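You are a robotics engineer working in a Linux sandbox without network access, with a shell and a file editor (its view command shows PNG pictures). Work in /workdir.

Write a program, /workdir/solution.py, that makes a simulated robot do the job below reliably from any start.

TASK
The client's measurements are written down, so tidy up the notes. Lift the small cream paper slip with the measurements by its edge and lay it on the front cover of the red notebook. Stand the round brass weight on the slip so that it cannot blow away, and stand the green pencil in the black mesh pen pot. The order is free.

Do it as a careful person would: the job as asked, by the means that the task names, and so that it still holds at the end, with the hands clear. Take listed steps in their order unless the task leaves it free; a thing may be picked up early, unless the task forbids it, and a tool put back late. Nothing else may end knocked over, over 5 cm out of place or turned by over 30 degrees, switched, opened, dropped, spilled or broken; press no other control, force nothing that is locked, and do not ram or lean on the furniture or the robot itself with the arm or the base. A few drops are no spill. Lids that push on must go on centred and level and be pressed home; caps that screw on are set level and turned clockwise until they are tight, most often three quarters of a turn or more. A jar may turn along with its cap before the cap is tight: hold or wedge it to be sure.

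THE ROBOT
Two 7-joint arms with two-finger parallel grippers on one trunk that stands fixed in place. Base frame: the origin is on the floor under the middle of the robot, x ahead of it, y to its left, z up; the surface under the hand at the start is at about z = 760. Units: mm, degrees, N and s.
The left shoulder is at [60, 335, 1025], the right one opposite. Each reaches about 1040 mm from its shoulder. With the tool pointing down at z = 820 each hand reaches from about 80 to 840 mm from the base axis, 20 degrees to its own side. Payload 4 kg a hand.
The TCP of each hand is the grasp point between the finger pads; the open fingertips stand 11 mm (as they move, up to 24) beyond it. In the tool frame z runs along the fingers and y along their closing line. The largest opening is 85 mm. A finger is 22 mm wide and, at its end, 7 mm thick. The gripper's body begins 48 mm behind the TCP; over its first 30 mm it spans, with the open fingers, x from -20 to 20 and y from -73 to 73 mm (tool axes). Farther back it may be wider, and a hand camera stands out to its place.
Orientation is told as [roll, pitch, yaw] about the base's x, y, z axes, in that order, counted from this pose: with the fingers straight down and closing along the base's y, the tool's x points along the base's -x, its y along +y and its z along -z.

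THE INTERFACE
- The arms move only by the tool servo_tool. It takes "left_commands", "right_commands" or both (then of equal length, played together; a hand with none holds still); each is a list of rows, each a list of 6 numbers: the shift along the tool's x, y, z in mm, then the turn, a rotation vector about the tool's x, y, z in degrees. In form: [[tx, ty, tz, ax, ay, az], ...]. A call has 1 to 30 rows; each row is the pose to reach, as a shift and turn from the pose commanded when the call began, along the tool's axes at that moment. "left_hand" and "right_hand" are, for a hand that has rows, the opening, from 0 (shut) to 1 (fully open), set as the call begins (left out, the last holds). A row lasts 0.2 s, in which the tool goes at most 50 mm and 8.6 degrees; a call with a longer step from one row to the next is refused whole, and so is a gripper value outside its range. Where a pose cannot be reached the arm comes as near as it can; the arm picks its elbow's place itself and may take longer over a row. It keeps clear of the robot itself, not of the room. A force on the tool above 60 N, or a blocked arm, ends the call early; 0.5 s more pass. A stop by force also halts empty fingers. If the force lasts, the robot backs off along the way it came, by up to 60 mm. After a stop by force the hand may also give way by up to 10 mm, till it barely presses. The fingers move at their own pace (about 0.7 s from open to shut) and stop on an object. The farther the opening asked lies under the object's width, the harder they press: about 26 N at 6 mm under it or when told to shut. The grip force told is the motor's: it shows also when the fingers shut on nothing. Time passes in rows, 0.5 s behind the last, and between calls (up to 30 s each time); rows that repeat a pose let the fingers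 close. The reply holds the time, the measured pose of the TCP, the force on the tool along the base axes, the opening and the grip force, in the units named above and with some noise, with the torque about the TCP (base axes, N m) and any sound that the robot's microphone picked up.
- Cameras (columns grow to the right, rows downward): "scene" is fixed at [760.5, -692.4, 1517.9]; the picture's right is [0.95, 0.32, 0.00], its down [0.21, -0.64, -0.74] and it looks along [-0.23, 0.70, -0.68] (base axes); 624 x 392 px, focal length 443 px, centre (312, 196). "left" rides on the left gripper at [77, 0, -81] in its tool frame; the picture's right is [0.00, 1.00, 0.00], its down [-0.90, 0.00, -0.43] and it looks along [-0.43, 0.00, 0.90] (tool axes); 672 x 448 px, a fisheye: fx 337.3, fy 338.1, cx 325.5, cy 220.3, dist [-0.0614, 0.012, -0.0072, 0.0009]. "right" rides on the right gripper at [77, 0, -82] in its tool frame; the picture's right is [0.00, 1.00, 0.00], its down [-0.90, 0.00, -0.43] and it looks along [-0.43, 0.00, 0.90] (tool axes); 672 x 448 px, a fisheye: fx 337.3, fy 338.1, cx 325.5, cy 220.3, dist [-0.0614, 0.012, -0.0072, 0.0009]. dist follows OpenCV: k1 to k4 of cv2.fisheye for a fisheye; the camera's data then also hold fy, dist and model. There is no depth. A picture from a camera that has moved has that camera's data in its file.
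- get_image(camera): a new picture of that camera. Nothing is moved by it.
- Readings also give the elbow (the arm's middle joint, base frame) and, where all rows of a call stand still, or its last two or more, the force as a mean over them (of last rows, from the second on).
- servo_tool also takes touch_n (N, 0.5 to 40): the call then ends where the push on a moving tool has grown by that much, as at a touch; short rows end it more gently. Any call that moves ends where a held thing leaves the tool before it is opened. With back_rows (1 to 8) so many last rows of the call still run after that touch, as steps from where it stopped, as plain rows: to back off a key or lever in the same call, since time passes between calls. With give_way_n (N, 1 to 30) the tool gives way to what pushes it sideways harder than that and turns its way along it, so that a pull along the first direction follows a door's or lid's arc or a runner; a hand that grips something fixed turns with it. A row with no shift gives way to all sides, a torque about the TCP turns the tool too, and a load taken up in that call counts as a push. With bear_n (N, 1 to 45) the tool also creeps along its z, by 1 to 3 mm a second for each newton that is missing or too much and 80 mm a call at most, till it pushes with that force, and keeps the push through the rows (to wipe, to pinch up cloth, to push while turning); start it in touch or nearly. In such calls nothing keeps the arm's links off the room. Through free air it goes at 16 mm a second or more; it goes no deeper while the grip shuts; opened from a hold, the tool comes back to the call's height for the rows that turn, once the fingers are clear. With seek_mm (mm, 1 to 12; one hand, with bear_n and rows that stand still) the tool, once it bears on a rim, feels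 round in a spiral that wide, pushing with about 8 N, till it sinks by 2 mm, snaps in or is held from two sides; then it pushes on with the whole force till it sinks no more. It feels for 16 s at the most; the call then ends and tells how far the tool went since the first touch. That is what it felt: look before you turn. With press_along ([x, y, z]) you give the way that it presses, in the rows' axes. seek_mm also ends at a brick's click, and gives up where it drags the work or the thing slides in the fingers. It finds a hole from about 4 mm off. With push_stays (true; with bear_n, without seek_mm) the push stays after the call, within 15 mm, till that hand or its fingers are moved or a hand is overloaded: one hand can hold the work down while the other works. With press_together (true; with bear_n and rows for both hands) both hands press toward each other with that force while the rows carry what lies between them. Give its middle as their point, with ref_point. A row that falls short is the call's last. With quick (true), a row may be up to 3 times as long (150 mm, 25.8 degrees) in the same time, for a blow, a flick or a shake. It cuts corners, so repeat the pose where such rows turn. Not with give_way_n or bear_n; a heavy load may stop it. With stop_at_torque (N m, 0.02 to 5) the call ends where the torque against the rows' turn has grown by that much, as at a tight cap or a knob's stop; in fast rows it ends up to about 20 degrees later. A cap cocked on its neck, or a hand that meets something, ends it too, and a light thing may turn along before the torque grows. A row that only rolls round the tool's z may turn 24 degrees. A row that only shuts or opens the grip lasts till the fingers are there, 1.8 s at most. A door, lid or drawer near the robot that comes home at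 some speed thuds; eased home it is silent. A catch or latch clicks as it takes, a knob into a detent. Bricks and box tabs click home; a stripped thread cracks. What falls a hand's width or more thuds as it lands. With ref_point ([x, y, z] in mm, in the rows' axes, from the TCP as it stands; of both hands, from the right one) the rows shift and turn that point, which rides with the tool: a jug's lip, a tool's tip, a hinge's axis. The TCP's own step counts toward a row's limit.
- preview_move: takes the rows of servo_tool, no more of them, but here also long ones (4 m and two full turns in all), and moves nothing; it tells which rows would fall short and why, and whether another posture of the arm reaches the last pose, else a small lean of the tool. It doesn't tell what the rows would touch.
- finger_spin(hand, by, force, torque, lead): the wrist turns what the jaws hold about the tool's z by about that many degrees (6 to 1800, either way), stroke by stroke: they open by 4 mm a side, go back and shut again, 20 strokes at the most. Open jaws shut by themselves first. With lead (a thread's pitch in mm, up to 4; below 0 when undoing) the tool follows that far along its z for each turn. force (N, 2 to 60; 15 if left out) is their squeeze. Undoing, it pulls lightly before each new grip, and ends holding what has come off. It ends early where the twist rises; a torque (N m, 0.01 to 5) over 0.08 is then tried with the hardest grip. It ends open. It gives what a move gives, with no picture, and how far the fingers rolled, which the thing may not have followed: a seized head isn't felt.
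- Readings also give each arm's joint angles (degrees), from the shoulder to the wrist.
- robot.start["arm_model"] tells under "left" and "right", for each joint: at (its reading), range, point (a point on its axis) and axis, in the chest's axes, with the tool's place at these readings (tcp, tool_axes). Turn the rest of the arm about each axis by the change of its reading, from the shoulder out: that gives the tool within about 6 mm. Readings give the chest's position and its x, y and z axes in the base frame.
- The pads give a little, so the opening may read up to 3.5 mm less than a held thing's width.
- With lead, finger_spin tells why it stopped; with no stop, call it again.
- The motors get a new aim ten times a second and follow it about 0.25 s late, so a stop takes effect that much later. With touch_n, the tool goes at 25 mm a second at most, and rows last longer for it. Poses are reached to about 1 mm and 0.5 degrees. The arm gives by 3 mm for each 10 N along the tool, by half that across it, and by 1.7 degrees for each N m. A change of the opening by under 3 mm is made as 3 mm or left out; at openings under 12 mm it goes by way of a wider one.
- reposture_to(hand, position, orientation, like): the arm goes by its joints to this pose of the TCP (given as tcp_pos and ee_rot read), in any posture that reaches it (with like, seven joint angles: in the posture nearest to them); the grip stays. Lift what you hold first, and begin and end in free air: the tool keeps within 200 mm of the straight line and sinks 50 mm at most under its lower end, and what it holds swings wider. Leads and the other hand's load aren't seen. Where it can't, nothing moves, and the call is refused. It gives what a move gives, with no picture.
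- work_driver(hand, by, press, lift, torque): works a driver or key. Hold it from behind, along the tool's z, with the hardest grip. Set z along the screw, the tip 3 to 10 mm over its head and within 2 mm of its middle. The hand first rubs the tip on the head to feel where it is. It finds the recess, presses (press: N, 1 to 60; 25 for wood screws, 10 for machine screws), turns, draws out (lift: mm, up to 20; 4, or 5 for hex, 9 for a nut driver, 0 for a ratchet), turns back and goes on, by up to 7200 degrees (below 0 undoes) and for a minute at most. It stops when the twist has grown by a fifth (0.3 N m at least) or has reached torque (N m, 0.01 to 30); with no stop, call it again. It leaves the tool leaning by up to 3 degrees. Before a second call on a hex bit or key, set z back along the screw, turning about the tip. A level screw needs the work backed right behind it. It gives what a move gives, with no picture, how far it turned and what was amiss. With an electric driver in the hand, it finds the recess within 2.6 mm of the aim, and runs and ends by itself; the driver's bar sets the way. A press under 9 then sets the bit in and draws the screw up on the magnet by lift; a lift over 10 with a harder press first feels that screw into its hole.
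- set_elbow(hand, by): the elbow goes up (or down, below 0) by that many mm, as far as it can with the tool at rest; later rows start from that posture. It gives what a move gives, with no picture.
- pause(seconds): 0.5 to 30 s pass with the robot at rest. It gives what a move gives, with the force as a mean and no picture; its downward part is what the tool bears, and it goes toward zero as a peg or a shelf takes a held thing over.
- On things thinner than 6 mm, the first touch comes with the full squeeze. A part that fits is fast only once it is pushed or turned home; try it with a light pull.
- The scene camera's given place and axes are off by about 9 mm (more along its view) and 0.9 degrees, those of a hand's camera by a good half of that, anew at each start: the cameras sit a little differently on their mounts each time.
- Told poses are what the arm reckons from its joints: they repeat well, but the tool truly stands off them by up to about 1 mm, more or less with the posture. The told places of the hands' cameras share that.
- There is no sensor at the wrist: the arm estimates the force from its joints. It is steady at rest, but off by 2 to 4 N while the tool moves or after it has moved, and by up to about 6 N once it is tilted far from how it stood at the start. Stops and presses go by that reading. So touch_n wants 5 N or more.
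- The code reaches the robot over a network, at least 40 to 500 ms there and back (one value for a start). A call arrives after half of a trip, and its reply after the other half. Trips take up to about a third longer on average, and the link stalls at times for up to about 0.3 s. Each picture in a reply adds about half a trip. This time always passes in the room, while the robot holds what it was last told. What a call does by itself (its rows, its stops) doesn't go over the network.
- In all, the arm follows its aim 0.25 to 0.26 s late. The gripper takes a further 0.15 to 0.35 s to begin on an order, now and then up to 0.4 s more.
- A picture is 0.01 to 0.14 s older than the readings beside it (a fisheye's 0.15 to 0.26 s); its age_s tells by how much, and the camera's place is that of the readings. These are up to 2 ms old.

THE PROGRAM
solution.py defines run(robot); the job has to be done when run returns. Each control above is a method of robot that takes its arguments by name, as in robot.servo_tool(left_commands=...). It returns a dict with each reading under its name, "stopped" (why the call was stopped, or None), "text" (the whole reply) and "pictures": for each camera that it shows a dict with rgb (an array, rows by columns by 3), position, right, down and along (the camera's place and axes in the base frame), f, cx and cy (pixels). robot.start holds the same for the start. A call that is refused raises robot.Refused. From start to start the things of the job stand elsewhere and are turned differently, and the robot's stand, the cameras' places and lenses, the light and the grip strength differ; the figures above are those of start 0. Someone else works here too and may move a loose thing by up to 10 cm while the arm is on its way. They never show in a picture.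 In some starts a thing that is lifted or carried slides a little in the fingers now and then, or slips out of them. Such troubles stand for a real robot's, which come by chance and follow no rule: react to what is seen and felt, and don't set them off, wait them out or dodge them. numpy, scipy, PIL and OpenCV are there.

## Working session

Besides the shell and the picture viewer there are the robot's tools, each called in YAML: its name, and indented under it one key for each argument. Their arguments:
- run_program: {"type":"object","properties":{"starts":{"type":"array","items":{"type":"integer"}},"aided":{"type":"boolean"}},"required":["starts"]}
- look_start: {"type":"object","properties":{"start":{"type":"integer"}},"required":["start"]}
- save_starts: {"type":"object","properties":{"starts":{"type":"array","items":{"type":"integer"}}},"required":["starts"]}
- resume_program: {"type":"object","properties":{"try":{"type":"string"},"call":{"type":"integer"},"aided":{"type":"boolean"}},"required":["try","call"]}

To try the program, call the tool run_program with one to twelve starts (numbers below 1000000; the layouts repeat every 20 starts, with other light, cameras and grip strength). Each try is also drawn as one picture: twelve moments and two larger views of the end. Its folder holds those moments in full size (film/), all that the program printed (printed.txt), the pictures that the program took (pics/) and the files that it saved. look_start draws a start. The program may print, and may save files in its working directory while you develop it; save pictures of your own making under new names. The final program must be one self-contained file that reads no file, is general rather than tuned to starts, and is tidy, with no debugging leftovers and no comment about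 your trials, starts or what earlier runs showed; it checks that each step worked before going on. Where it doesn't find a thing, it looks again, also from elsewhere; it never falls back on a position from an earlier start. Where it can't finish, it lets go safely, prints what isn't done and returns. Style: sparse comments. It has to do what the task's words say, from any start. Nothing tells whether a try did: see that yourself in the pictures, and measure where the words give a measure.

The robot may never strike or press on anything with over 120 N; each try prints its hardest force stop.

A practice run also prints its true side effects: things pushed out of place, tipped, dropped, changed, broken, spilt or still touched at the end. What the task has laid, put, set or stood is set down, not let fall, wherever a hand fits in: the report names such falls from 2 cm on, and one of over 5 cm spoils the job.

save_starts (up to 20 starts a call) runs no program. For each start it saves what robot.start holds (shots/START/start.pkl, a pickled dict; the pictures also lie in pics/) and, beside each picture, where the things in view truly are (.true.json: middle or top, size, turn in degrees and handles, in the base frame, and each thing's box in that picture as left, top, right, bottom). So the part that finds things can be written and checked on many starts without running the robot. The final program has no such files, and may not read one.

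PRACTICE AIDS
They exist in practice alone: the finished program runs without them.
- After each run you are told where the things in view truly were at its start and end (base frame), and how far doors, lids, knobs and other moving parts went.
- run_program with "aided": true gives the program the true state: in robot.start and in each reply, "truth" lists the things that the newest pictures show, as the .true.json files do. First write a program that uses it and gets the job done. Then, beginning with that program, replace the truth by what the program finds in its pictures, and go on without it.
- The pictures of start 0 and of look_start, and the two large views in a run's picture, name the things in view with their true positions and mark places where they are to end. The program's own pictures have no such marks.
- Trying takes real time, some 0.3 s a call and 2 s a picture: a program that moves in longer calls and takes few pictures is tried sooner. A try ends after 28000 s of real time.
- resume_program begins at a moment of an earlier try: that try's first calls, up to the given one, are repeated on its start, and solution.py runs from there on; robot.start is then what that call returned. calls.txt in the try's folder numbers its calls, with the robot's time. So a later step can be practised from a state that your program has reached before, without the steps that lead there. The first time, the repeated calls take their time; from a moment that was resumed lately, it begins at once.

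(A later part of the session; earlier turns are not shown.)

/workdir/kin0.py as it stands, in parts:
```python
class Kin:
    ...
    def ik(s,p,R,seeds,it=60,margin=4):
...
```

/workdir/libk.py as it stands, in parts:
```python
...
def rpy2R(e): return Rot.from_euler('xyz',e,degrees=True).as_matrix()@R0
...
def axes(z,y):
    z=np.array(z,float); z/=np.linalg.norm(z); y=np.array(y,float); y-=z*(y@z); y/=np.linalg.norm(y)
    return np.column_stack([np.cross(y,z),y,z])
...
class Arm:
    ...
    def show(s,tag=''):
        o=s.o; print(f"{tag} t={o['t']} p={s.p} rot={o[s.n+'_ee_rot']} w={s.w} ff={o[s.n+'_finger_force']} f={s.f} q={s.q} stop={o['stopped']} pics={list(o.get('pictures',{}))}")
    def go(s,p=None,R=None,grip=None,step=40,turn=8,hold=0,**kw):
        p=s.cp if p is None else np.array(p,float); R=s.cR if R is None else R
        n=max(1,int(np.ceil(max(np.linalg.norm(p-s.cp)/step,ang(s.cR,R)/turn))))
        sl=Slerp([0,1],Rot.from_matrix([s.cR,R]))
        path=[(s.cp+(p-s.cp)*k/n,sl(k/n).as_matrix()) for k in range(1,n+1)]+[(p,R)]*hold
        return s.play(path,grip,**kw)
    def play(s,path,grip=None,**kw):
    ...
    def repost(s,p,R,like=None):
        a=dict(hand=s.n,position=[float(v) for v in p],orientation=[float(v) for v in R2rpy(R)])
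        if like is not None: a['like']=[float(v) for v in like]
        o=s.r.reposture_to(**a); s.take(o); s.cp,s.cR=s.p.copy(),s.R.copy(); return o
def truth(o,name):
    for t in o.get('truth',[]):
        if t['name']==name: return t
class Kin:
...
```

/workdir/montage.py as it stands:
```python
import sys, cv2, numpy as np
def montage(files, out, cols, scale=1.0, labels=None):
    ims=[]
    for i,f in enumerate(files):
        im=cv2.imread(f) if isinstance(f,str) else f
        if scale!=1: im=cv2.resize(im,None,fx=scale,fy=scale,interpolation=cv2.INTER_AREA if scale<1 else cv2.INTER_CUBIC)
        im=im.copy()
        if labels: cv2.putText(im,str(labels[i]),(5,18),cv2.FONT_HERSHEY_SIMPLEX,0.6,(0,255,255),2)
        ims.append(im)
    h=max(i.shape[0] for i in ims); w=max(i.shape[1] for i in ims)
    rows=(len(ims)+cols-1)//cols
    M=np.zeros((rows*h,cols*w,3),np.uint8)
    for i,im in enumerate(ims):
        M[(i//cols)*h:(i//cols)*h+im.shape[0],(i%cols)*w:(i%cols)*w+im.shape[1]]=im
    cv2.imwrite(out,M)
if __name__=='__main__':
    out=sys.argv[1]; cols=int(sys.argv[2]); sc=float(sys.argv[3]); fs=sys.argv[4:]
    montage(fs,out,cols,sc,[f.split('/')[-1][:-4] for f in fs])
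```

run_program:
  starts: [0]
  aided: true

```text
start 0: the program ran to its end; ended at 27 s after 21 calls; force stops 0; side effects: none; picture: runs/004_start0/film.png
truly, at the start (base frame, mm): measurement slip middle [750.0, 140.0, 760.0], its own corners [[685.0, 76.0, 760.0], [789.0, 58.0, 760.0], [815.0, 204.0, 760.0], [711.0, 222.0, 760.0]], 100% lying open; notebook middle [324.0, 103.0, 766.0], turned 180.0 degrees; pattern weight middle [711.0, -27.0, 777.0], turned -44.0 degrees; pencil middle [450.0, -121.0, 763.0], turned -90.0 degrees; pen pot middle [773.0, -263.0, 809.0], turned 95.0 degrees
truly, at the end (base frame, mm): measurement slip middle [750.0, 140.0, 760.0], its own corners [[685.0, 76.0, 760.0], [789.0, 58.0, 760.0], [815.0, 204.0, 760.0], [711.0, 222.0, 760.0]], 100% lying open; notebook middle [324.0, 103.0, 766.0], turned 180.0 degrees; pattern weight middle [711.0, -27.0, 777.0], turned -44.0 degrees; pencil middle [450.0, -121.0, 763.0], turned -90.0 degrees; pen pot middle [773.0, -263.0, 809.0], turned 95.0 degrees
.0 f=[-2.   0.9  0.8] q=[ -15.6   79.1 -115.9   79.    83.3  117.3  175.7] stop=None pics=[]
l t=25.9 p=[558.  199.4 949.4] rot=[0.0, 0.1, -63.1] w=0.0 ff=19.3 f=[-2.   0.8  1. ] q=[ -15.6   79.2 -115.9   79.    83.3  117.3  175.7] stop=None pics=[]
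{'stopped': None, 'text': 'left hand would fall short: row 2, 3 (row 2: joint 6, 7 at its end (1 is at the shoulder); short by 320.0 mm and 0.0 degrees; another posture of the arm reaches the last pose)', 'left hand would fall short': 'row 2, 3 (row 2: joint 6, 7 at its end (1 is at the shoulder); short by 320.0 mm and 0.0 degrees; another posture of the arm reaches the last pose)', 'truth': [{'name': 'measurement slip', 'centre': [750.0, 140.0, 760.0], 'corners': [[815.0, 204.0, 760.0], [711.0, 222.0, 760.0], [685.0, 76.0, 760.0], [789.0, 58.0, 760.0]], 'top_z': 760.0, 'own_corners': [[685.0, 76.0, 760.0], [789.0, 58.0, 760.0], [815.0, 204.0, 760.0], [711.0, 222.0, 760.0]], 'lies_open': 1.0}, {'name': 'notebook', 'centre': [324.0, 103.0, 766.0], 'size': [155.0, 210.0, 13.0], 'yaw': 180.0, 'tilt': 0, 'foot_top_z': [760.0, 773.0]}, {'name': 'pattern weight', 'centre': [711.0, -27.0, 777.0], 'size': [54.0, 54.0, 34.0], 'yaw': -44.0, 'tilt': 0, 'foot_top_z': [760.0, 794.0]}, {'name': 'pencil', 'centre': [450.0, -121.0, 763.0], 'size': [7.0, 8.0, 172.0], 'yaw': -90.0, 'tilt': 90, 'foot_top_z': [760.0, 767.0]}, {'name': 'pen pot', 'centre': [773.0, -263.0, 809.0], 'size': [80.0, 80.0, 98.0], 'yaw': 95.0, 'tilt': 0, 'foot_top_z': [760.0, 858.0]}], 'pictures': {}}
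{'stopped': None, 'text': 'every row is in reach', 'every row is in reach': '', 'truth': [{'name': 'measurement slip', 'centre': [750.0, 140.0, 760.0], 'corners': [[815.0, 204.0, 760.0], [711.0, 222.0, 760.0], [685.0, 76.0, 760.0], [789.0, 58.0, 760.0]], 'top_z': 760.0, 'own_corners': [[685.0, 76.0, 760.0], [789.0, 58.0, 760.0], [815.0, 204.0, 760.0], [711.0, 222.0, 760.0]], 'lies_open': 1.0}, {'name': 'notebook', 'centre': [324.0, 103.0, 766.0], 'size': [155.0, 210.0, 13.0], 'yaw': 180.0, 'tilt': 0, 'foot_top_z': [760.0, 773.0]}, {'name': 'pattern weight', 'centre': [711.0, -27.0, 777.0], 'size': [54.0, 54.0, 34.0], 'yaw': -44.0, 'tilt': 0, 'foot_top_z': [760.0, 794.0]}, {'name': 'pencil', 'centre': [450.0, -121.0, 763.0], 'size': [7.0, 8.0, 172.0], 'yaw': -90.0, 'tilt': 90, 'foot_top_z': [760.0, 767.0]}, {'name': 'pen pot', 'centre': [773.0, -263.0, 809.0], 'size': [80.0, 80.0, 98.0], 'yaw': 95.0, 'tilt': 0, 'foot_top_z': [760.0, 858.0]}], 'pictures': {}}
```

```bash
cd /workdir; cut -c1-220 runs/004_start0/printed.txt; python3 montage.py tmp/m.png 3 1 $(ls runs/004_start0/pics/*.png | grep -v 000_)
```

```text
r t=5.0 p=[ 559.8  -60.1 1019.7] rot=[59.9, -0.2, -0.1] w=85.2 ff=0.0 f=[ 0.  -2.9  0.9] q=[-36.2  61.2 -76.3  89.5   1.8  44.  165. ] stop=None pics=[]
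l t=6.7 p=[559.7 199.8 949.5] rot=[0.0, 0.0, 0.0] w=85.2 ff=0.0 f=[-0.6  0.6 -0.5] q=[ -0.9  35.4 -26.6  79.3  16.   69.1 152.9] stop=None pics=[]
l t=9.8 p=[559.7 199.8 949.5] rot=[0.0, 0.0, 0.0] w=0.0 ff=20.7 f=[-0.8  0.5 -0.8] q=[ -0.9  35.4 -26.6  79.3  16.   69.1 152.9] stop=None pics=[]
l t=13.0 p=[559.8 200.6 950.1] rot=[0.1, 0.0, -44.8] w=84.9 ff=0.1 f=[-2.   0.8  0. ] q=[-18.5  50.6 -69.9  78.5  47.1  82.4 175.1] stop=None pics=[]
l t=15.9 p=[559.8 200.6 950.1] rot=[0.1, 0.0, -44.8] w=0.0 ff=20.8 f=[-2.1  0.7 -0.2] q=[-18.5  50.5 -69.9  78.5  47.1  82.4 175.1] stop=None pics=[]
l t=17.9 p=[558.8 199.9 949.1] rot=[-0.1, 0.0, -62.7] w=85.2 ff=0.0 f=[-2.1  0.5  0.1] q=[ -15.6   79.3 -116.    78.8   83.5  117.3  175.4] stop=None pics=[]
l t=21.0 p=[558.8 200.  949.6] rot=[0.0, 0.1, -62.7] w=0.0 ff=21.2 f=[-2.2  0.5  0.2] q=[ -15.6   79.2 -116.    78.8   83.5  117.3  175.4] stop=None pics=[]
l t=22.8 p=[558.  199.4 949.4] rot=[0.0, 0.1, -63.1] w=85.2 ff=0.0 f=[-2.   0.9  0.8] q=[ -15.6   79.1 -115.9   79.    83.3  117.3  175.7] stop=None pics=[]
l t=25.9 p=[558.  199.4 949.4] rot=[0.0, 0.1, -63.1] w=0.0 ff=19.3 f=[-2.   0.8  1. ] q=[ -15.6   79.2 -115.9   79.    83.3  117.3  175.7] stop=None pics=[]
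{'stopped': None, 'text': 'left hand would fall short: row 2, 3 (row 2: joint 6, 7 at its end (1 is at the shoulder); short by 320.0 mm and 0.0 degrees; another posture of the arm reaches the last pose)', 'left hand woul
{'stopped': None, 'text': 'every row is in reach', 'every row is in reach': '', 'truth': [{'name': 'measurement slip', 'centre': [750.0, 140.0, 760.0], 'corners': [[815.0, 204.0, 760.0], [711.0, 222.0, 760.0], [685.0, 76
```

View /workdir/tmp/m.png

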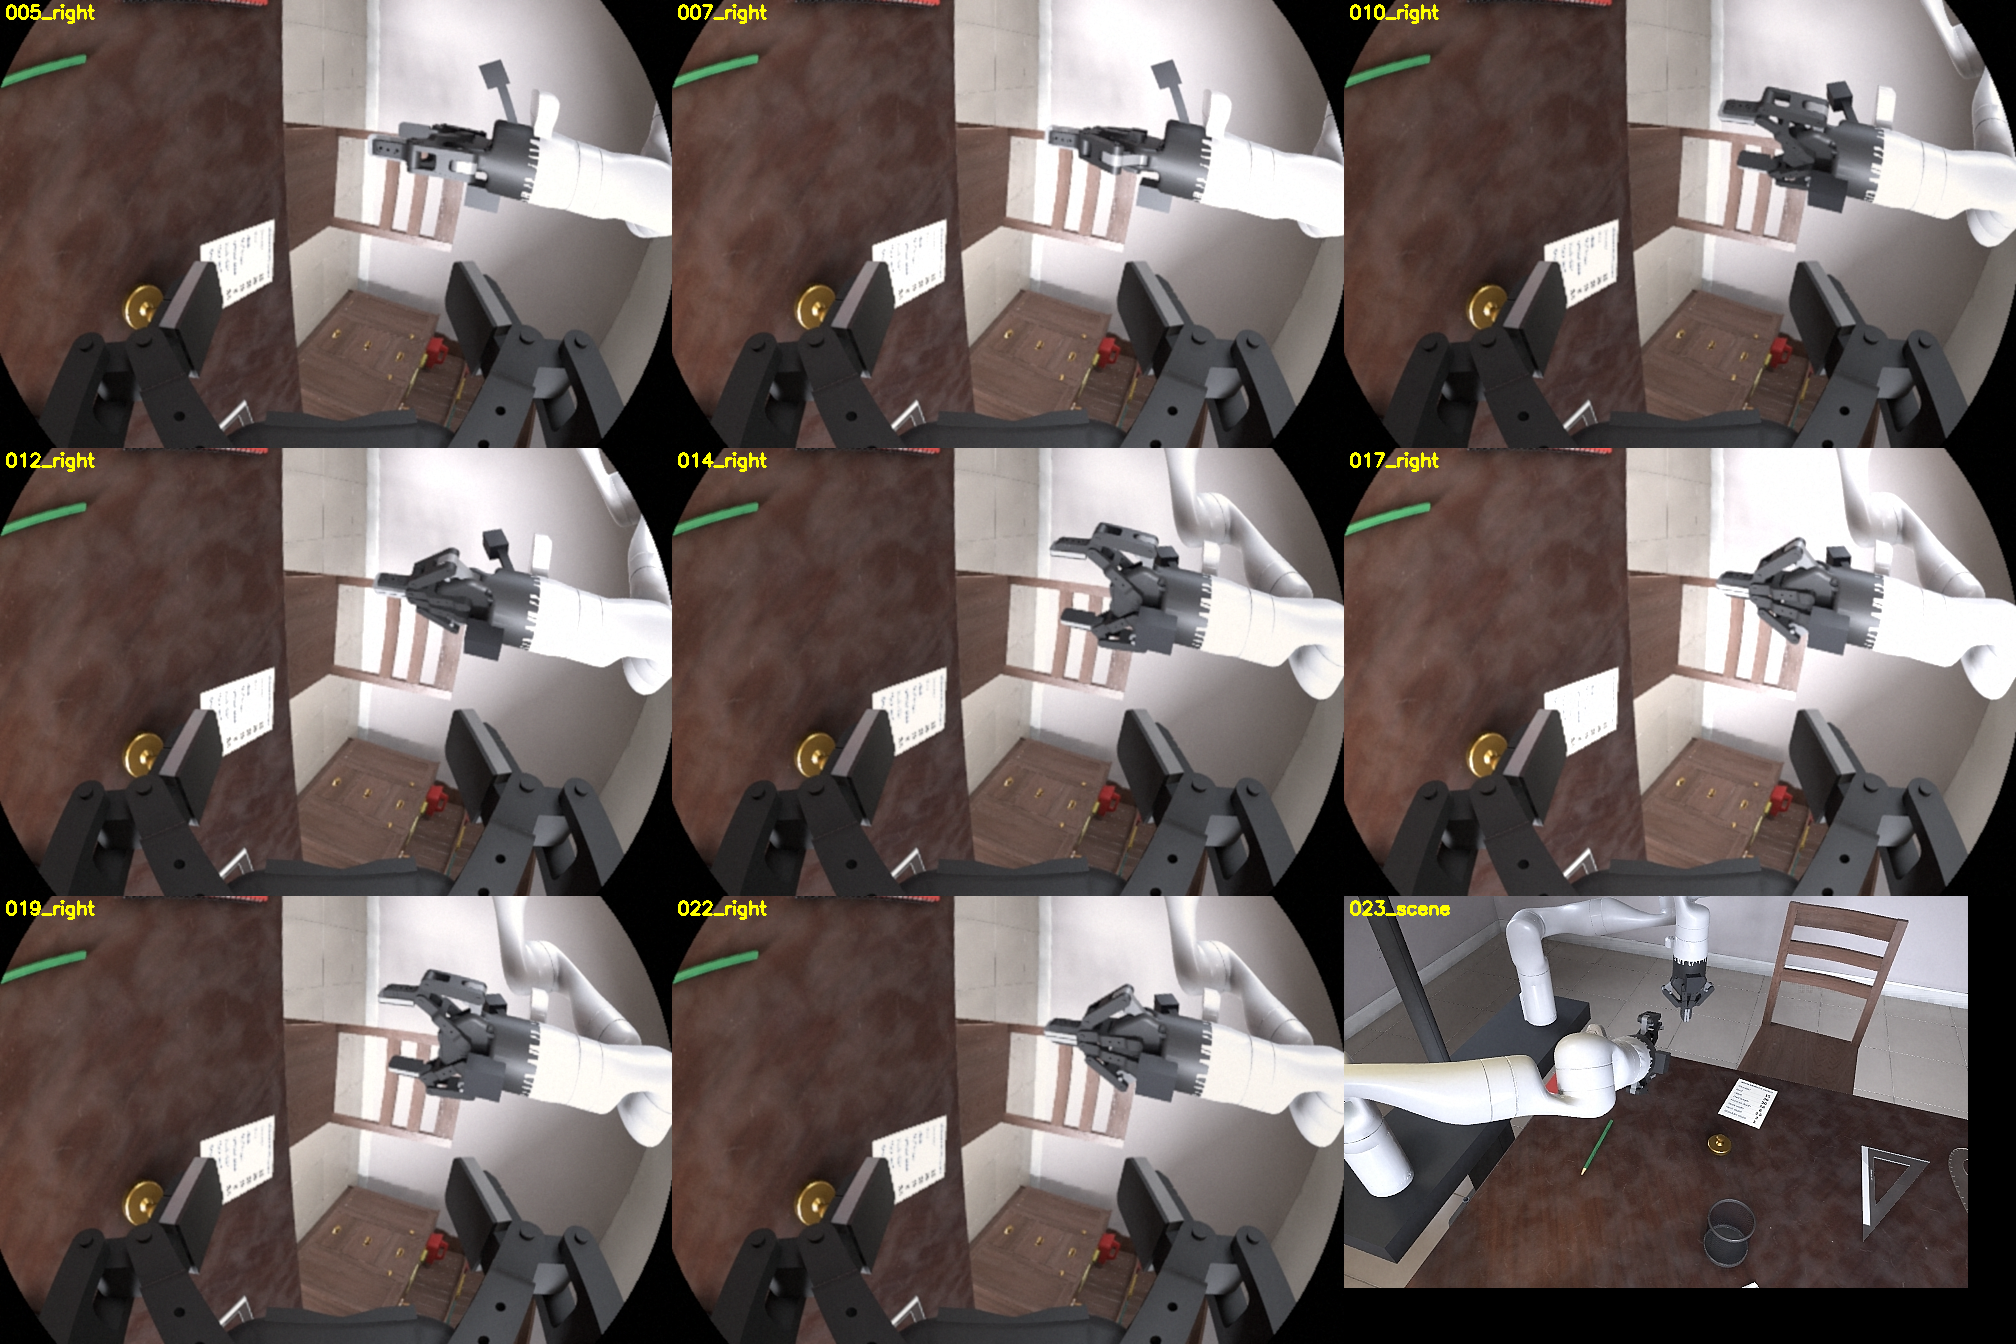

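```bash
cd /workdir; cat > e3.py <<'E'
def hv(h): h=np.radians(h); return np.array([np.cos(h),np.sin(h),0])
def pose(head,tilt):
    t=np.radians(tilt); return axes(hv(head)*np.cos(t)-np.array([0,0,np.sin(t)]),[0,0,1])
def Rz(a): return Rot.from_euler('z',a,degrees=True).as_matrix()
def slip(robot,tag,cams=('right',)):
    for c in cams: o=robot.get_image(camera=c)
    t=truth(o,'measurement slip'); print(tag,t and (t['centre'],t['own_corners'],t['top_z'],t['lies_open'])); return t
def run(robot):
    L=Arm(robot,'left'); Rr=Arm(robot,'right'); K=Kin(robot.start,'left')
    Rr.go([560,-120,1000],rpy2R([45,0,0]),hold=2)
    t=truth(robot.start,'measurement slip'); c=np.array(t['centre']); k=np.array(t['own_corners'])
    h0=np.degrees(np.arctan2(*(k[0]-k[3])[1::-1])); edge=c[1]+115; print('h0',h0)
    h1=-65
    a=hv(h0); side=hv(h0+90)
    R=axes(side*np.sin(np.radians(15))-np.array([0,0,np.cos(np.radians(15))]),-a)
    tip=c+25*a
    L.go(tip-R[:,2]*23+[0,0,60],R,grip=0.45,hold=2); L.show('above')
    L.go(tip-R[:,2]*23+[0,0,15],step=10)
    L.go(L.cp-[0,0,25],step=3,touch_n=5); L.show('touch')
    slip(robot,'touch',('left','right'))
    g=np.array([c[0]-25,edge+42,760]); c1=g+74*hv(h1)
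    path=[]
    for u in np.linspace(0,1,21)[1:]:
        Q=Rz((h1-h0)*u); path.append((c+(c1-c)*u+Q@(L.cp-c),Q@L.cR))
    L.play(path,bear_n=6,press_along=[float(v) for v in L.cR.T@[0,0,-1]]); L.show('slid')
    L.go(L.cp+[0,0,80],step=10)
    t=slip(robot,'slid',('left','right')); print('want',c1)
    k=np.array(t['own_corners']); g=(k[2]+k[3])/2; h1=np.degrees(np.arctan2(*(k[0]-k[3])[1::-1]))
    R=pose(h1,12); pre=g-hv(h1)*60
    L.go(pre+[0,0,90],R,grip=0.35,hold=1); L.show('high')
    L.go(pre+[0,0,2],hold=2); L.show('pre'); slip(robot,'pre',('left','right'))
    L.go(g-hv(h1)*4+[0,0,2],step=8,hold=2); L.show('in'); slip(robot,'in',('left','right'))
    L.go(grip=0,hold=3); L.show('shut'); slip(robot,'shut',('left','right'))
    L.go(L.cp+[0,0,100],step=10,hold=3); L.show('up'); slip(robot,'up',('left','right'))
    n=truth(robot.start,'notebook'); nc=np.array(n['centre']); nc[2]=773
    hl=-100
    R=pose(hl,38); tipp=nc-hv(hl)*55
    p=tipp-R[:,2]*24
    L.go(p+[0,0,130],R,step=25,turn=5,hold=2); L.show('over')
    Rr.go([520,-120,950],rpy2R([45,25,0]),hold=2)
    slip(robot,'over',('left','right'))
    L.go(p+[0,0,50],step=10,hold=2); L.show('50'); slip(robot,'50',('left','right'))
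    L.go(p+[0,0,0],step=4,touch_n=5); L.show('down'); slip(robot,'down',('left','right'))
    L.go(L.cp+[0,0,8],grip=0.16,hold=3); L.show('open'); slip(robot,'open',('left','right'))
    L.go(L.cp-hv(hl)*40,step=4,hold=2); L.show('back'); slip(robot,'back',('left','right'))
    L.go(L.cp+[0,0,100],hold=2); L.show('end'); slip(robot,'end',('left','right'))
E
cat libk.py e3.py > solution.py
```

```text
(no output)
```

run_program:
  starts: [0]
  aided: true

```text
start 0: the program crashed; ended at 45 s after 32 calls; force stops 0; side effects: none; picture: runs/005_start0/film.png
truly, at the start (base frame, mm): measurement slip middle [750.0, 140.0, 760.0], its own corners [[685.0, 76.0, 760.0], [789.0, 58.0, 760.0], [815.0, 204.0, 760.0], [711.0, 222.0, 760.0]], 100% lying open; notebook middle [324.0, 103.0, 766.0], turned 180.0 degrees; pattern weight middle [711.0, -27.0, 777.0], turned -44.0 degrees; pencil middle [450.0, -121.0, 763.0], turned -90.0 degrees; pen pot middle [773.0, -263.0, 809.0], turned 95.0 degrees
truly, at the end (base frame, mm): measurement slip middle [758.0, 226.0, 761.0], its own corners [[741.0, 138.0, 760.0], [837.0, 181.0, 760.0], [774.0, 315.0, 757.0], [679.0, 270.0, 760.0]], 100% lying open; notebook middle [324.0, 103.0, 766.0], turned 180.0 degrees; pattern weight middle [711.0, -27.0, 777.0], turned -44.0 degrees; pencil middle [450.0, -121.0, 763.0], turned -90.0 degrees; pen pot middle [773.0, -263.0, 809.0], turned 95.0 degrees
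3.6] q=[-62.   94.4 -73.3  91.7 176.3 -16.4 174.3] stop=None pics=[]
pre ([758.0, 226.0, 761.0], [[741.0, 138.0, 760.0], [837.0, 181.0, 760.0], [774.0, 315.0, 757.0], [679.0, 270.0, 760.0]], 767.0, 1.0)
in t=28.4 p=[713.8 321.9 831.3] rot=[75.7, -18.7, -133.1] w=30.1 ff=0.0 f=[-2.2 -1.1 -1.4] q=[-61.2  95.6 -72.9  90.9 176.4 -16.1 174.8] stop=None pics=[]
in ([758.0, 226.0, 761.0], [[741.0, 138.0, 760.0], [837.0, 181.0, 760.0], [774.0, 315.0, 757.0], [679.0, 270.0, 760.0]], 767.0, 1.0)
shut t=31.2 p=[713.8 322.  831.4] rot=[75.4, -19.1, -133.0] w=0.0 ff=19.9 f=[-1.5 -0.9 -2.5] q=[-61.1  95.3 -72.7  90.8 176.1 -16.2 174.4] stop=None pics=[]
shut ([758.0, 226.0, 761.0], [[741.0, 138.0, 760.0], [837.0, 181.0, 760.0], [774.0, 315.0, 757.0], [679.0, 270.0, 760.0]], 767.0, 1.0)
up t=35.3 p=[714.3 321.8 931.6] rot=[75.4, -19.1, -133.0] w=0.0 ff=20.7 f=[-2.2 -1.  -4.5] q=[-61.3  82.9 -75.   93.7 170.5 -16.8 167.9] stop=None pics=[]
up ([758.0, 226.0, 761.0], [[741.0, 138.0, 760.0], [837.0, 181.0, 760.0], [774.0, 315.0, 757.0], [679.0, 270.0, 760.0]], 767.0, 1.0)
over t=38.3 p=[559.6 261.  928.7] rot=[67.4, -9.0, -155.4] w=0.0 ff=20.5 f=[-1.6 -1.2 -2.9] q=[-65.7  73.1 -72.4 105.7 176.5 -31.7 174.3] stop=None pics=[]
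over ([758.0, 226.0, 761.0], [[741.0, 138.0, 760.0], [837.0, 181.0, 760.0], [774.0, 315.0, 757.0], [679.0, 270.0, 760.0]], 767.0, 1.0)
50 t=42.3 p=[543.  253.8 923.8] rot=[67.4, -9.6, -155.4] w=0.0 ff=20.9 f=[-1.2 -0.3 -4.2] q=[-66.7  73.3 -72.3 109.  176.3 -29.4 174.6] stop=None pics=[]
50 ([758.0, 226.0, 761.0], [[741.0, 138.0, 760.0], [837.0, 181.0, 760.0], [774.0, 315.0, 757.0], [679.0, 270.0, 760.0]], 767.0, 1.0)
Traceback (most recent call last):
  File "solution.py", line 110, in run
    L.go(p+[0,0,0],step=4,touch_n=5); L.show('down'); slip(robot,'down',('left','right'))
    ~~~~^^^^^^^^^^^^^^^^^^^^^^^^^^^^
  File "solution.py", line 23, in go
    return s.play(path,grip,**kw)
           ~~~~~~^^^^^^^^^^^^^^^^
  File "solution.py", line 30, in play
    o=s.r.servo_tool(**a); s.take(o)
Refused: row 1 steps farther than a row can; nothing moved
```

```bash
cd /workdir; cut -c1-220 runs/005_start0/printed.txt | head -20; python3 montage.py tmp/m.png 4 0.75 $(ls runs/005_start0/pics/*.png | grep -v 000_ | head -12)
```

```text
h0 -100.09750438407528
above t=5.6 p=[739.3 116.7 841.4] rot=[0.1, -15.1, -10.3] w=38.8 ff=0.0 f=[-1.9  0.2  0.1] q=[  8.4  57.4 -24.3  58.1  28.4  54.4 156.7] stop=None pics=[]
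touch t=9.6 p=[740.5 116.  784.9] rot=[0.1, -15.1, -10.3] w=38.8 ff=0.0 f=[-1.9  0.8  1.4] q=[  8.7  61.5 -23.   60.2  30.1  48.4 154.9] stop=stopped in row 8 (left hand): the force on the tool changed by as much as was 
touch ([751.0, 140.0, 760.0], [[686.0, 76.0, 760.0], [789.0, 57.0, 760.0], [816.0, 203.0, 760.0], [712.0, 222.0, 760.0]], 760.0, 1.0)
slid t=15.0 p=[762.2 203.5 785. ] rot=[-0.2, -15.1, 25.1] w=38.4 ff=0.1 f=[-1.6 -1.6  6.1] q=[  9.4  62.1 -12.2  55.4  25.3  53.4 127.3] stop=None pics=[]
slid ([758.0, 226.0, 761.0], [[741.0, 138.0, 760.0], [837.0, 181.0, 760.0], [774.0, 315.0, 757.0], [679.0, 270.0, 760.0]], 767.0, 1.0)
want [756.27375137 229.93322376 760.        ]
high t=25.4 p=[711.6 324.8 851.9] rot=[76.8, -17.8, -133.5] w=30.1 ff=0.0 f=[-1.2 -1.6 -3.9] q=[-62.1  94.5 -74.2  92.1 176.4 -16.  174.6] stop=None pics=[]
pre t=26.3 p=[710.6 326.6 843.2] rot=[75.9, -18.3, -133.2] w=30.1 ff=0.1 f=[-0.6 -1.2 -3.6] q=[-62.   94.4 -73.3  91.7 176.3 -16.4 174.3] stop=None pics=[]
pre ([758.0, 226.0, 761.0], [[741.0, 138.0, 760.0], [837.0, 181.0, 760.0], [774.0, 315.0, 757.0], [679.0, 270.0, 760.0]], 767.0, 1.0)
in t=28.4 p=[713.8 321.9 831.3] rot=[75.7, -18.7, -133.1] w=30.1 ff=0.0 f=[-2.2 -1.1 -1.4] q=[-61.2  95.6 -72.9  90.9 176.4 -16.1 174.8] stop=None pics=[]
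in ([758.0, 226.0, 761.0], [[741.0, 138.0, 760.0], [837.0, 181.0, 760.0], [774.0, 315.0, 757.0], [679.0, 270.0, 760.0]], 767.0, 1.0)
shut t=31.2 p=[713.8 322.  831.4] rot=[75.4, -19.1, -133.0] w=0.0 ff=19.9 f=[-1.5 -0.9 -2.5] q=[-61.1  95.3 -72.7  90.8 176.1 -16.2 174.4] stop=None pics=[]
shut ([758.0, 226.0, 761.0], [[741.0, 138.0, 760.0], [837.0, 181.0, 760.0], [774.0, 315.0, 757.0], [679.0, 270.0, 760.0]], 767.0, 1.0)
up t=35.3 p=[714.3 321.8 931.6] rot=[75.4, -19.1, -133.0] w=0.0 ff=20.7 f=[-2.2 -1.  -4.5] q=[-61.3  82.9 -75.   93.7 170.5 -16.8 167.9] stop=None pics=[]
up ([758.0, 226.0, 761.0], [[741.0, 138.0, 760.0], [837.0, 181.0, 760.0], [774.0, 315.0, 757.0], [679.0, 270.0, 760.0]], 767.0, 1.0)
over t=38.3 p=[559.6 261.  928.7] rot=[67.4, -9.0, -155.4] w=0.0 ff=20.5 f=[-1.6 -1.2 -2.9] q=[-65.7  73.1 -72.4 105.7 176.5 -31.7 174.3] stop=None pics=[]
over ([758.0, 226.0, 761.0], [[741.0, 138.0, 760.0], [837.0, 181.0, 760.0], [774.0, 315.0, 757.0], [679.0, 270.0, 760.0]], 767.0, 1.0)
50 t=42.3 p=[543.  253.8 923.8] rot=[67.4, -9.6, -155.4] w=0.0 ff=20.9 f=[-1.2 -0.3 -4.2] q=[-66.7  73.3 -72.3 109.  176.3 -29.4 174.6] stop=None pics=[]
50 ([758.0, 226.0, 761.0], [[741.0, 138.0, 760.0], [837.0, 181.0, 760.0], [774.0, 315.0, 757.0], [679.0, 270.0, 760.0]], 767.0, 1.0)
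```

View /workdir/tmp/m.png

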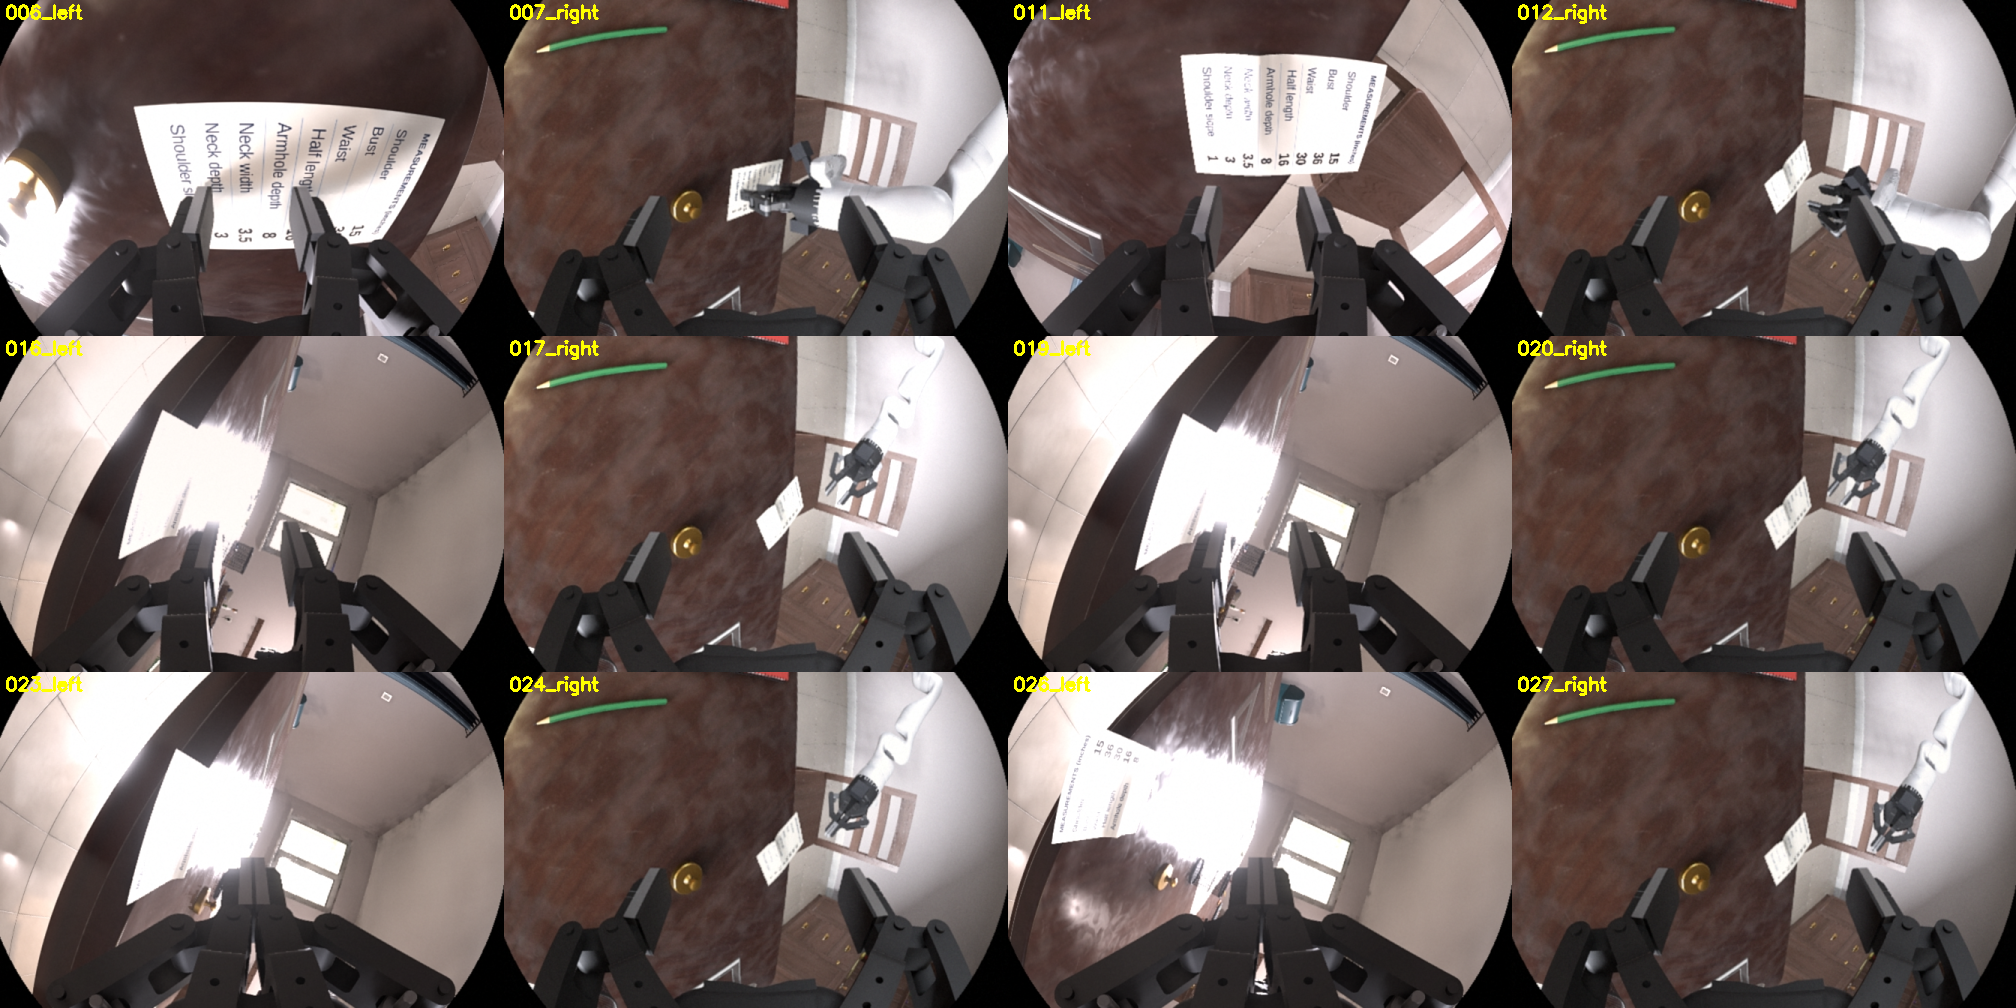

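```bash
cd /workdir; cat >> kin0.py <<'E'
_rng=np.random.default_rng(0)
def best(K,p,R,q0,sg=1):
    seeds=np.tile([0,45,0,70,0,60,0.],(50,1))+_rng.uniform(-1,1,(50,7))*[70,35,60,30,110,40,170]
    q,P=K.ik(np.array(p,float),R,np.vstack([q0,seeds]))
    if not len(q): return None
    m=np.minimum(q-K.lim[:,0],K.lim[:,1]-q)
    cost=(np.maximum(0,30-m)**2).sum(1)*0.3+np.abs(q[:,2]+15)*1.0+0.2*np.abs(q-q0).sum(1)+200*(q[:,5]<0)
    return q[np.argmin(cost)]
def hv(h): h=np.radians(h); return np.array([np.cos(h),np.sin(h),0])
def pose(head,tilt):
    t=np.radians(tilt); return axes(hv(head)*np.cos(t)-np.array([0,0,np.sin(t)]),[0,0,1])
def Rz(a): return Rot.from_euler('z',a,degrees=True).as_matrix()
def slip(robot,tag,cams=('right',)):
    for c in cams: o=robot.get_image(camera=c)
    t=truth(o,'measurement slip'); print(tag,t and (t['centre'],t['own_corners'],t['top_z'],t['lies_open'])); return t
E
cat lib0.py kin0.py > libk.py
python3 - <<'E'
s=open('e3.py').read()
s=s[s.index('def run'):]
s=s.replace("tip-R[:,2]*23+[0,0,60],R,grip=0.45","tip-R[:,2]*24+[0,0,60],R,grip=0").replace("tip=c+25*a","tip=c+15*a")
s=s.replace("L.go(pre+[0,0,90],R,grip=0.35,hold=1); L.show('high')","L.go(L.cp+[-50,0,60],grip=0.35); q=best(K,pre+[0,0,110],R,L.q); print(q); L.repost(pre+[0,0,110],R,q); L.show('high')")
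open('e3.py','w').write(s)
E
cat libk.py e3.py > solution.py
```

```text
(no output)
```

run_program:
  starts: [0]
  aided: true

```text
start 0: the program ran to its end; ended at 62 s after 43 calls; force stops 0; side effects: none; picture: runs/006_start0/film.png
truly, at the start (base frame, mm): measurement slip middle [750.0, 140.0, 760.0], its own corners [[685.0, 76.0, 760.0], [789.0, 58.0, 760.0], [815.0, 204.0, 760.0], [711.0, 222.0, 760.0]], 100% lying open; notebook middle [324.0, 103.0, 766.0], turned 180.0 degrees; pattern weight middle [711.0, -27.0, 777.0], turned -44.0 degrees; pencil middle [450.0, -121.0, 763.0], turned -90.0 degrees; pen pot middle [773.0, -263.0, 809.0], turned 95.0 degrees
truly, at the end (base frame, mm): measurement slip middle [324.0, 104.0, 773.0], its own corners [[259.0, 41.0, 773.0], [362.0, 22.0, 773.0], [389.0, 168.0, 774.0], [285.0, 186.0, 774.0]], 100% lying open; notebook middle [324.0, 103.0, 766.0], turned 180.0 degrees; pattern weight middle [711.0, -27.0, 777.0], turned -44.0 degrees; pencil middle [450.0, -121.0, 763.0], turned -90.0 degrees; pen pot middle [773.0, -263.0, 809.0], turned 95.0 degrees
0], [691.0, 289.0, 758.0]], 761.0, 1.0)
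shut t=32.9 p=[740.2 304.9 758.3] rot=[77.9, 0.0, -166.0] w=1.6 ff=25.9 f=[-2.6  0.7 -4.1] q=[-29.7  91.9 -20.   38.6 -54.8  82.6  37.1] stop=None pics=[]
shut ([758.0, 231.0, 761.0], [[723.0, 149.0, 760.0], [826.0, 171.0, 760.0], [792.0, 314.0, 756.0], [691.0, 290.0, 752.0]], 768.0, 1.0)
up t=36.9 p=[740.8 304.7 858.6] rot=[77.9, 0.0, -166.0] w=1.6 ff=25.9 f=[-1.4  0.  -5.3] q=[-30.7  79.9 -19.9  48.  -56.6  82.1  34. ] stop=None pics=[]
up ([756.0, 245.0, 817.0], [[715.0, 188.0, 760.0], [818.0, 212.0, 760.0], [793.0, 314.0, 859.0], [691.0, 288.0, 860.0]], 860.0, 0.74)
over t=42.4 p=[336.9 175.6 919.5] rot=[52.1, -0.2, 170.0] w=1.6 ff=25.8 f=[-1.7  0.5 -4.2] q=[-31.9  30.6 -22.3 126.4 -45.3  56.9  56.8] stop=None pics=[]
over ([330.0, 134.0, 857.0], [[273.0, 118.0, 789.0], [376.0, 101.0, 787.0], [389.0, 163.0, 918.0], [285.0, 181.0, 919.0]], 919.0, 0.47)
50 t=47.8 p=[336.3 175.6 839.9] rot=[52.1, -0.2, 170.0] w=1.6 ff=25.8 f=[-2.7  0.8 -1.7] q=[-30.7  44.1 -21.1 128.4 -49.4  45.   68.8] stop=None pics=[]
50 ([326.0, 112.0, 798.0], [[262.0, 55.0, 773.0], [365.0, 36.0, 773.0], [388.0, 164.0, 837.0], [285.0, 182.0, 838.0]], 838.0, 0.92)
down t=52.1 p=[336.1 175.3 793.8] rot=[52.1, -0.2, 170.0] w=1.6 ff=25.4 f=[-2.1  0.4 -2.4] q=[-31.1  52.6 -21.6 128.  -51.7  38.6  75.1] stop=stopped in row 13 (left hand): the force on the tool changed by as much as was asked; the commanded pose now lies on the row's line, as far along as the tool got pics=[]
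down ([324.0, 104.0, 775.0], [[259.0, 41.0, 773.0], [362.0, 23.0, 773.0], [388.0, 164.0, 790.0], [285.0, 183.0, 789.0]], 792.0, 1.0)
open t=54.4 p=[336.2 175.5 801.8] rot=[52.1, -0.2, 170.0] w=13.6 ff=0.0 f=[-2.1  0.1 -4.5] q=[-31.   51.1 -21.5 128.2 -51.2  39.6  74. ] stop=None pics=[]
open ([324.0, 104.0, 777.0], [[259.0, 41.0, 773.0], [362.0, 22.0, 773.0], [388.0, 165.0, 792.0], [285.0, 184.0, 791.0]], 793.0, 1.0)
back t=58.5 p=[343.1 214.6 801.3] rot=[52.1, -0.2, 170.0] w=13.6 ff=0.0 f=[-3.  -0.2 -4.2] q=[-33.9  50.5 -17.5 124.8 -45.   45.4  72.4] stop=None pics=[]
back ([324.0, 104.0, 773.0], [[259.0, 41.0, 773.0], [362.0, 22.0, 773.0], [389.0, 168.0, 774.0], [285.0, 186.0, 774.0]], 775.0, 1.0)
end t=60.9 p=[342.8 214.9 901.6] rot=[52.1, -0.2, 170.0] w=13.6 ff=0.0 f=[-1.5  0.4 -5.4] q=[-34.4  34.  -17.9 124.  -41.6  59.4  60.4] stop=None pics=[]
end ([324.0, 104.0, 773.0], [[259.0, 41.0, 773.0], [362.0, 22.0, 773.0], [389.0, 168.0, 774.0], [285.0, 186.0, 774.0]], 775.0, 1.0)
```

```bash
cd /workdir; cut -c1-220 runs/006_start0/printed.txt | head -16; python3 montage.py tmp/m.png 4 0.75 $(ls runs/006_start0/pics/*.png | grep -v 000_ | tail -n +3 | head -10);  python3 montage.py tmp/m2.png 4 0.75 $(ls runs/006_start0/pics/*.png | grep -v 000_ | tail -n 12)
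```

```text
h0 -100.09750438407528
above t=5.6 p=[740.9 126.5 842.5] rot=[-0.1, -15.1, -10.0] w=0.0 ff=21.2 f=[-2.   0.5  0.2] q=[  7.3  57.2 -24.5  58.4  28.   54.3 157.5] stop=None pics=[]
touch t=9.4 p=[742.  125.8 786.2] rot=[-0.1, -15.0, -10.0] w=0.0 ff=20.7 f=[-2.2 -0.1  2. ] q=[  7.6  61.2 -23.2  60.6  29.7  48.3 155.7] stop=stopped in row 7 (left hand): the force on the tool changed by as much as was
touch ([751.0, 140.0, 760.0], [[686.0, 76.0, 760.0], [790.0, 58.0, 760.0], [815.0, 204.0, 760.0], [712.0, 222.0, 760.0]], 760.0, 1.0)
slid t=14.9 p=[758.5 212.8 786.3] rot=[-0.4, -15.2, 24.8] w=0.0 ff=20.6 f=[-2.6 -2.2  5.5] q=[  8.4  61.  -12.1  57.8  25.2  51.9 128.1] stop=None pics=[]
slid ([760.0, 230.0, 760.0], [[727.0, 145.0, 760.0], [829.0, 171.0, 760.0], [793.0, 314.0, 755.0], [691.0, 289.0, 758.0]], 761.0, 1.0)
want [756.27375137 229.93322376 760.        ]
[-34.2247957   80.65226642 -17.73550563  43.56865057 -55.99031213
  88.52766799  32.45006439]
high t=25.0 p=[727.5 360.2 866.8] rot=[78.0, 0.3, -165.9] w=30.1 ff=0.1 f=[-3.  -0.8 -3.3] q=[-34.7  80.8 -19.1  43.5 -54.7  88.   32.4] stop=None pics=[]
pre t=26.8 p=[727.  358.8 758.3] rot=[77.9, 0.0, -166.0] w=30.1 ff=0.0 f=[-2.1 -1.  -4.2] q=[-33.1  93.8 -18.5  32.7 -53.5  88.9  35.2] stop=None pics=[]
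pre ([760.0, 230.0, 760.0], [[727.0, 145.0, 760.0], [829.0, 171.0, 760.0], [793.0, 314.0, 755.0], [691.0, 289.0, 758.0]], 761.0, 1.0)
in t=30.0 p=[740.2 304.8 758.3] rot=[77.9, 0.0, -166.0] w=30.1 ff=0.1 f=[-2.7  1.  -4.1] q=[-29.7  91.9 -20.   38.6 -54.8  82.6  37.1] stop=None pics=[]
in ([760.0, 230.0, 760.0], [[727.0, 145.0, 760.0], [829.0, 171.0, 760.0], [793.0, 314.0, 755.0], [691.0, 289.0, 758.0]], 761.0, 1.0)
shut t=32.9 p=[740.2 304.9 758.3] rot=[77.9, 0.0, -166.0] w=1.6 ff=25.9 f=[-2.6  0.7 -4.1] q=[-29.7  91.9 -20.   38.6 -54.8  82.6  37.1] stop=None pics=[]
shut ([758.0, 231.0, 761.0], [[723.0, 149.0, 760.0], [826.0, 171.0, 760.0], [792.0, 314.0, 756.0], [691.0, 290.0, 752.0]], 768.0, 1.0)
```

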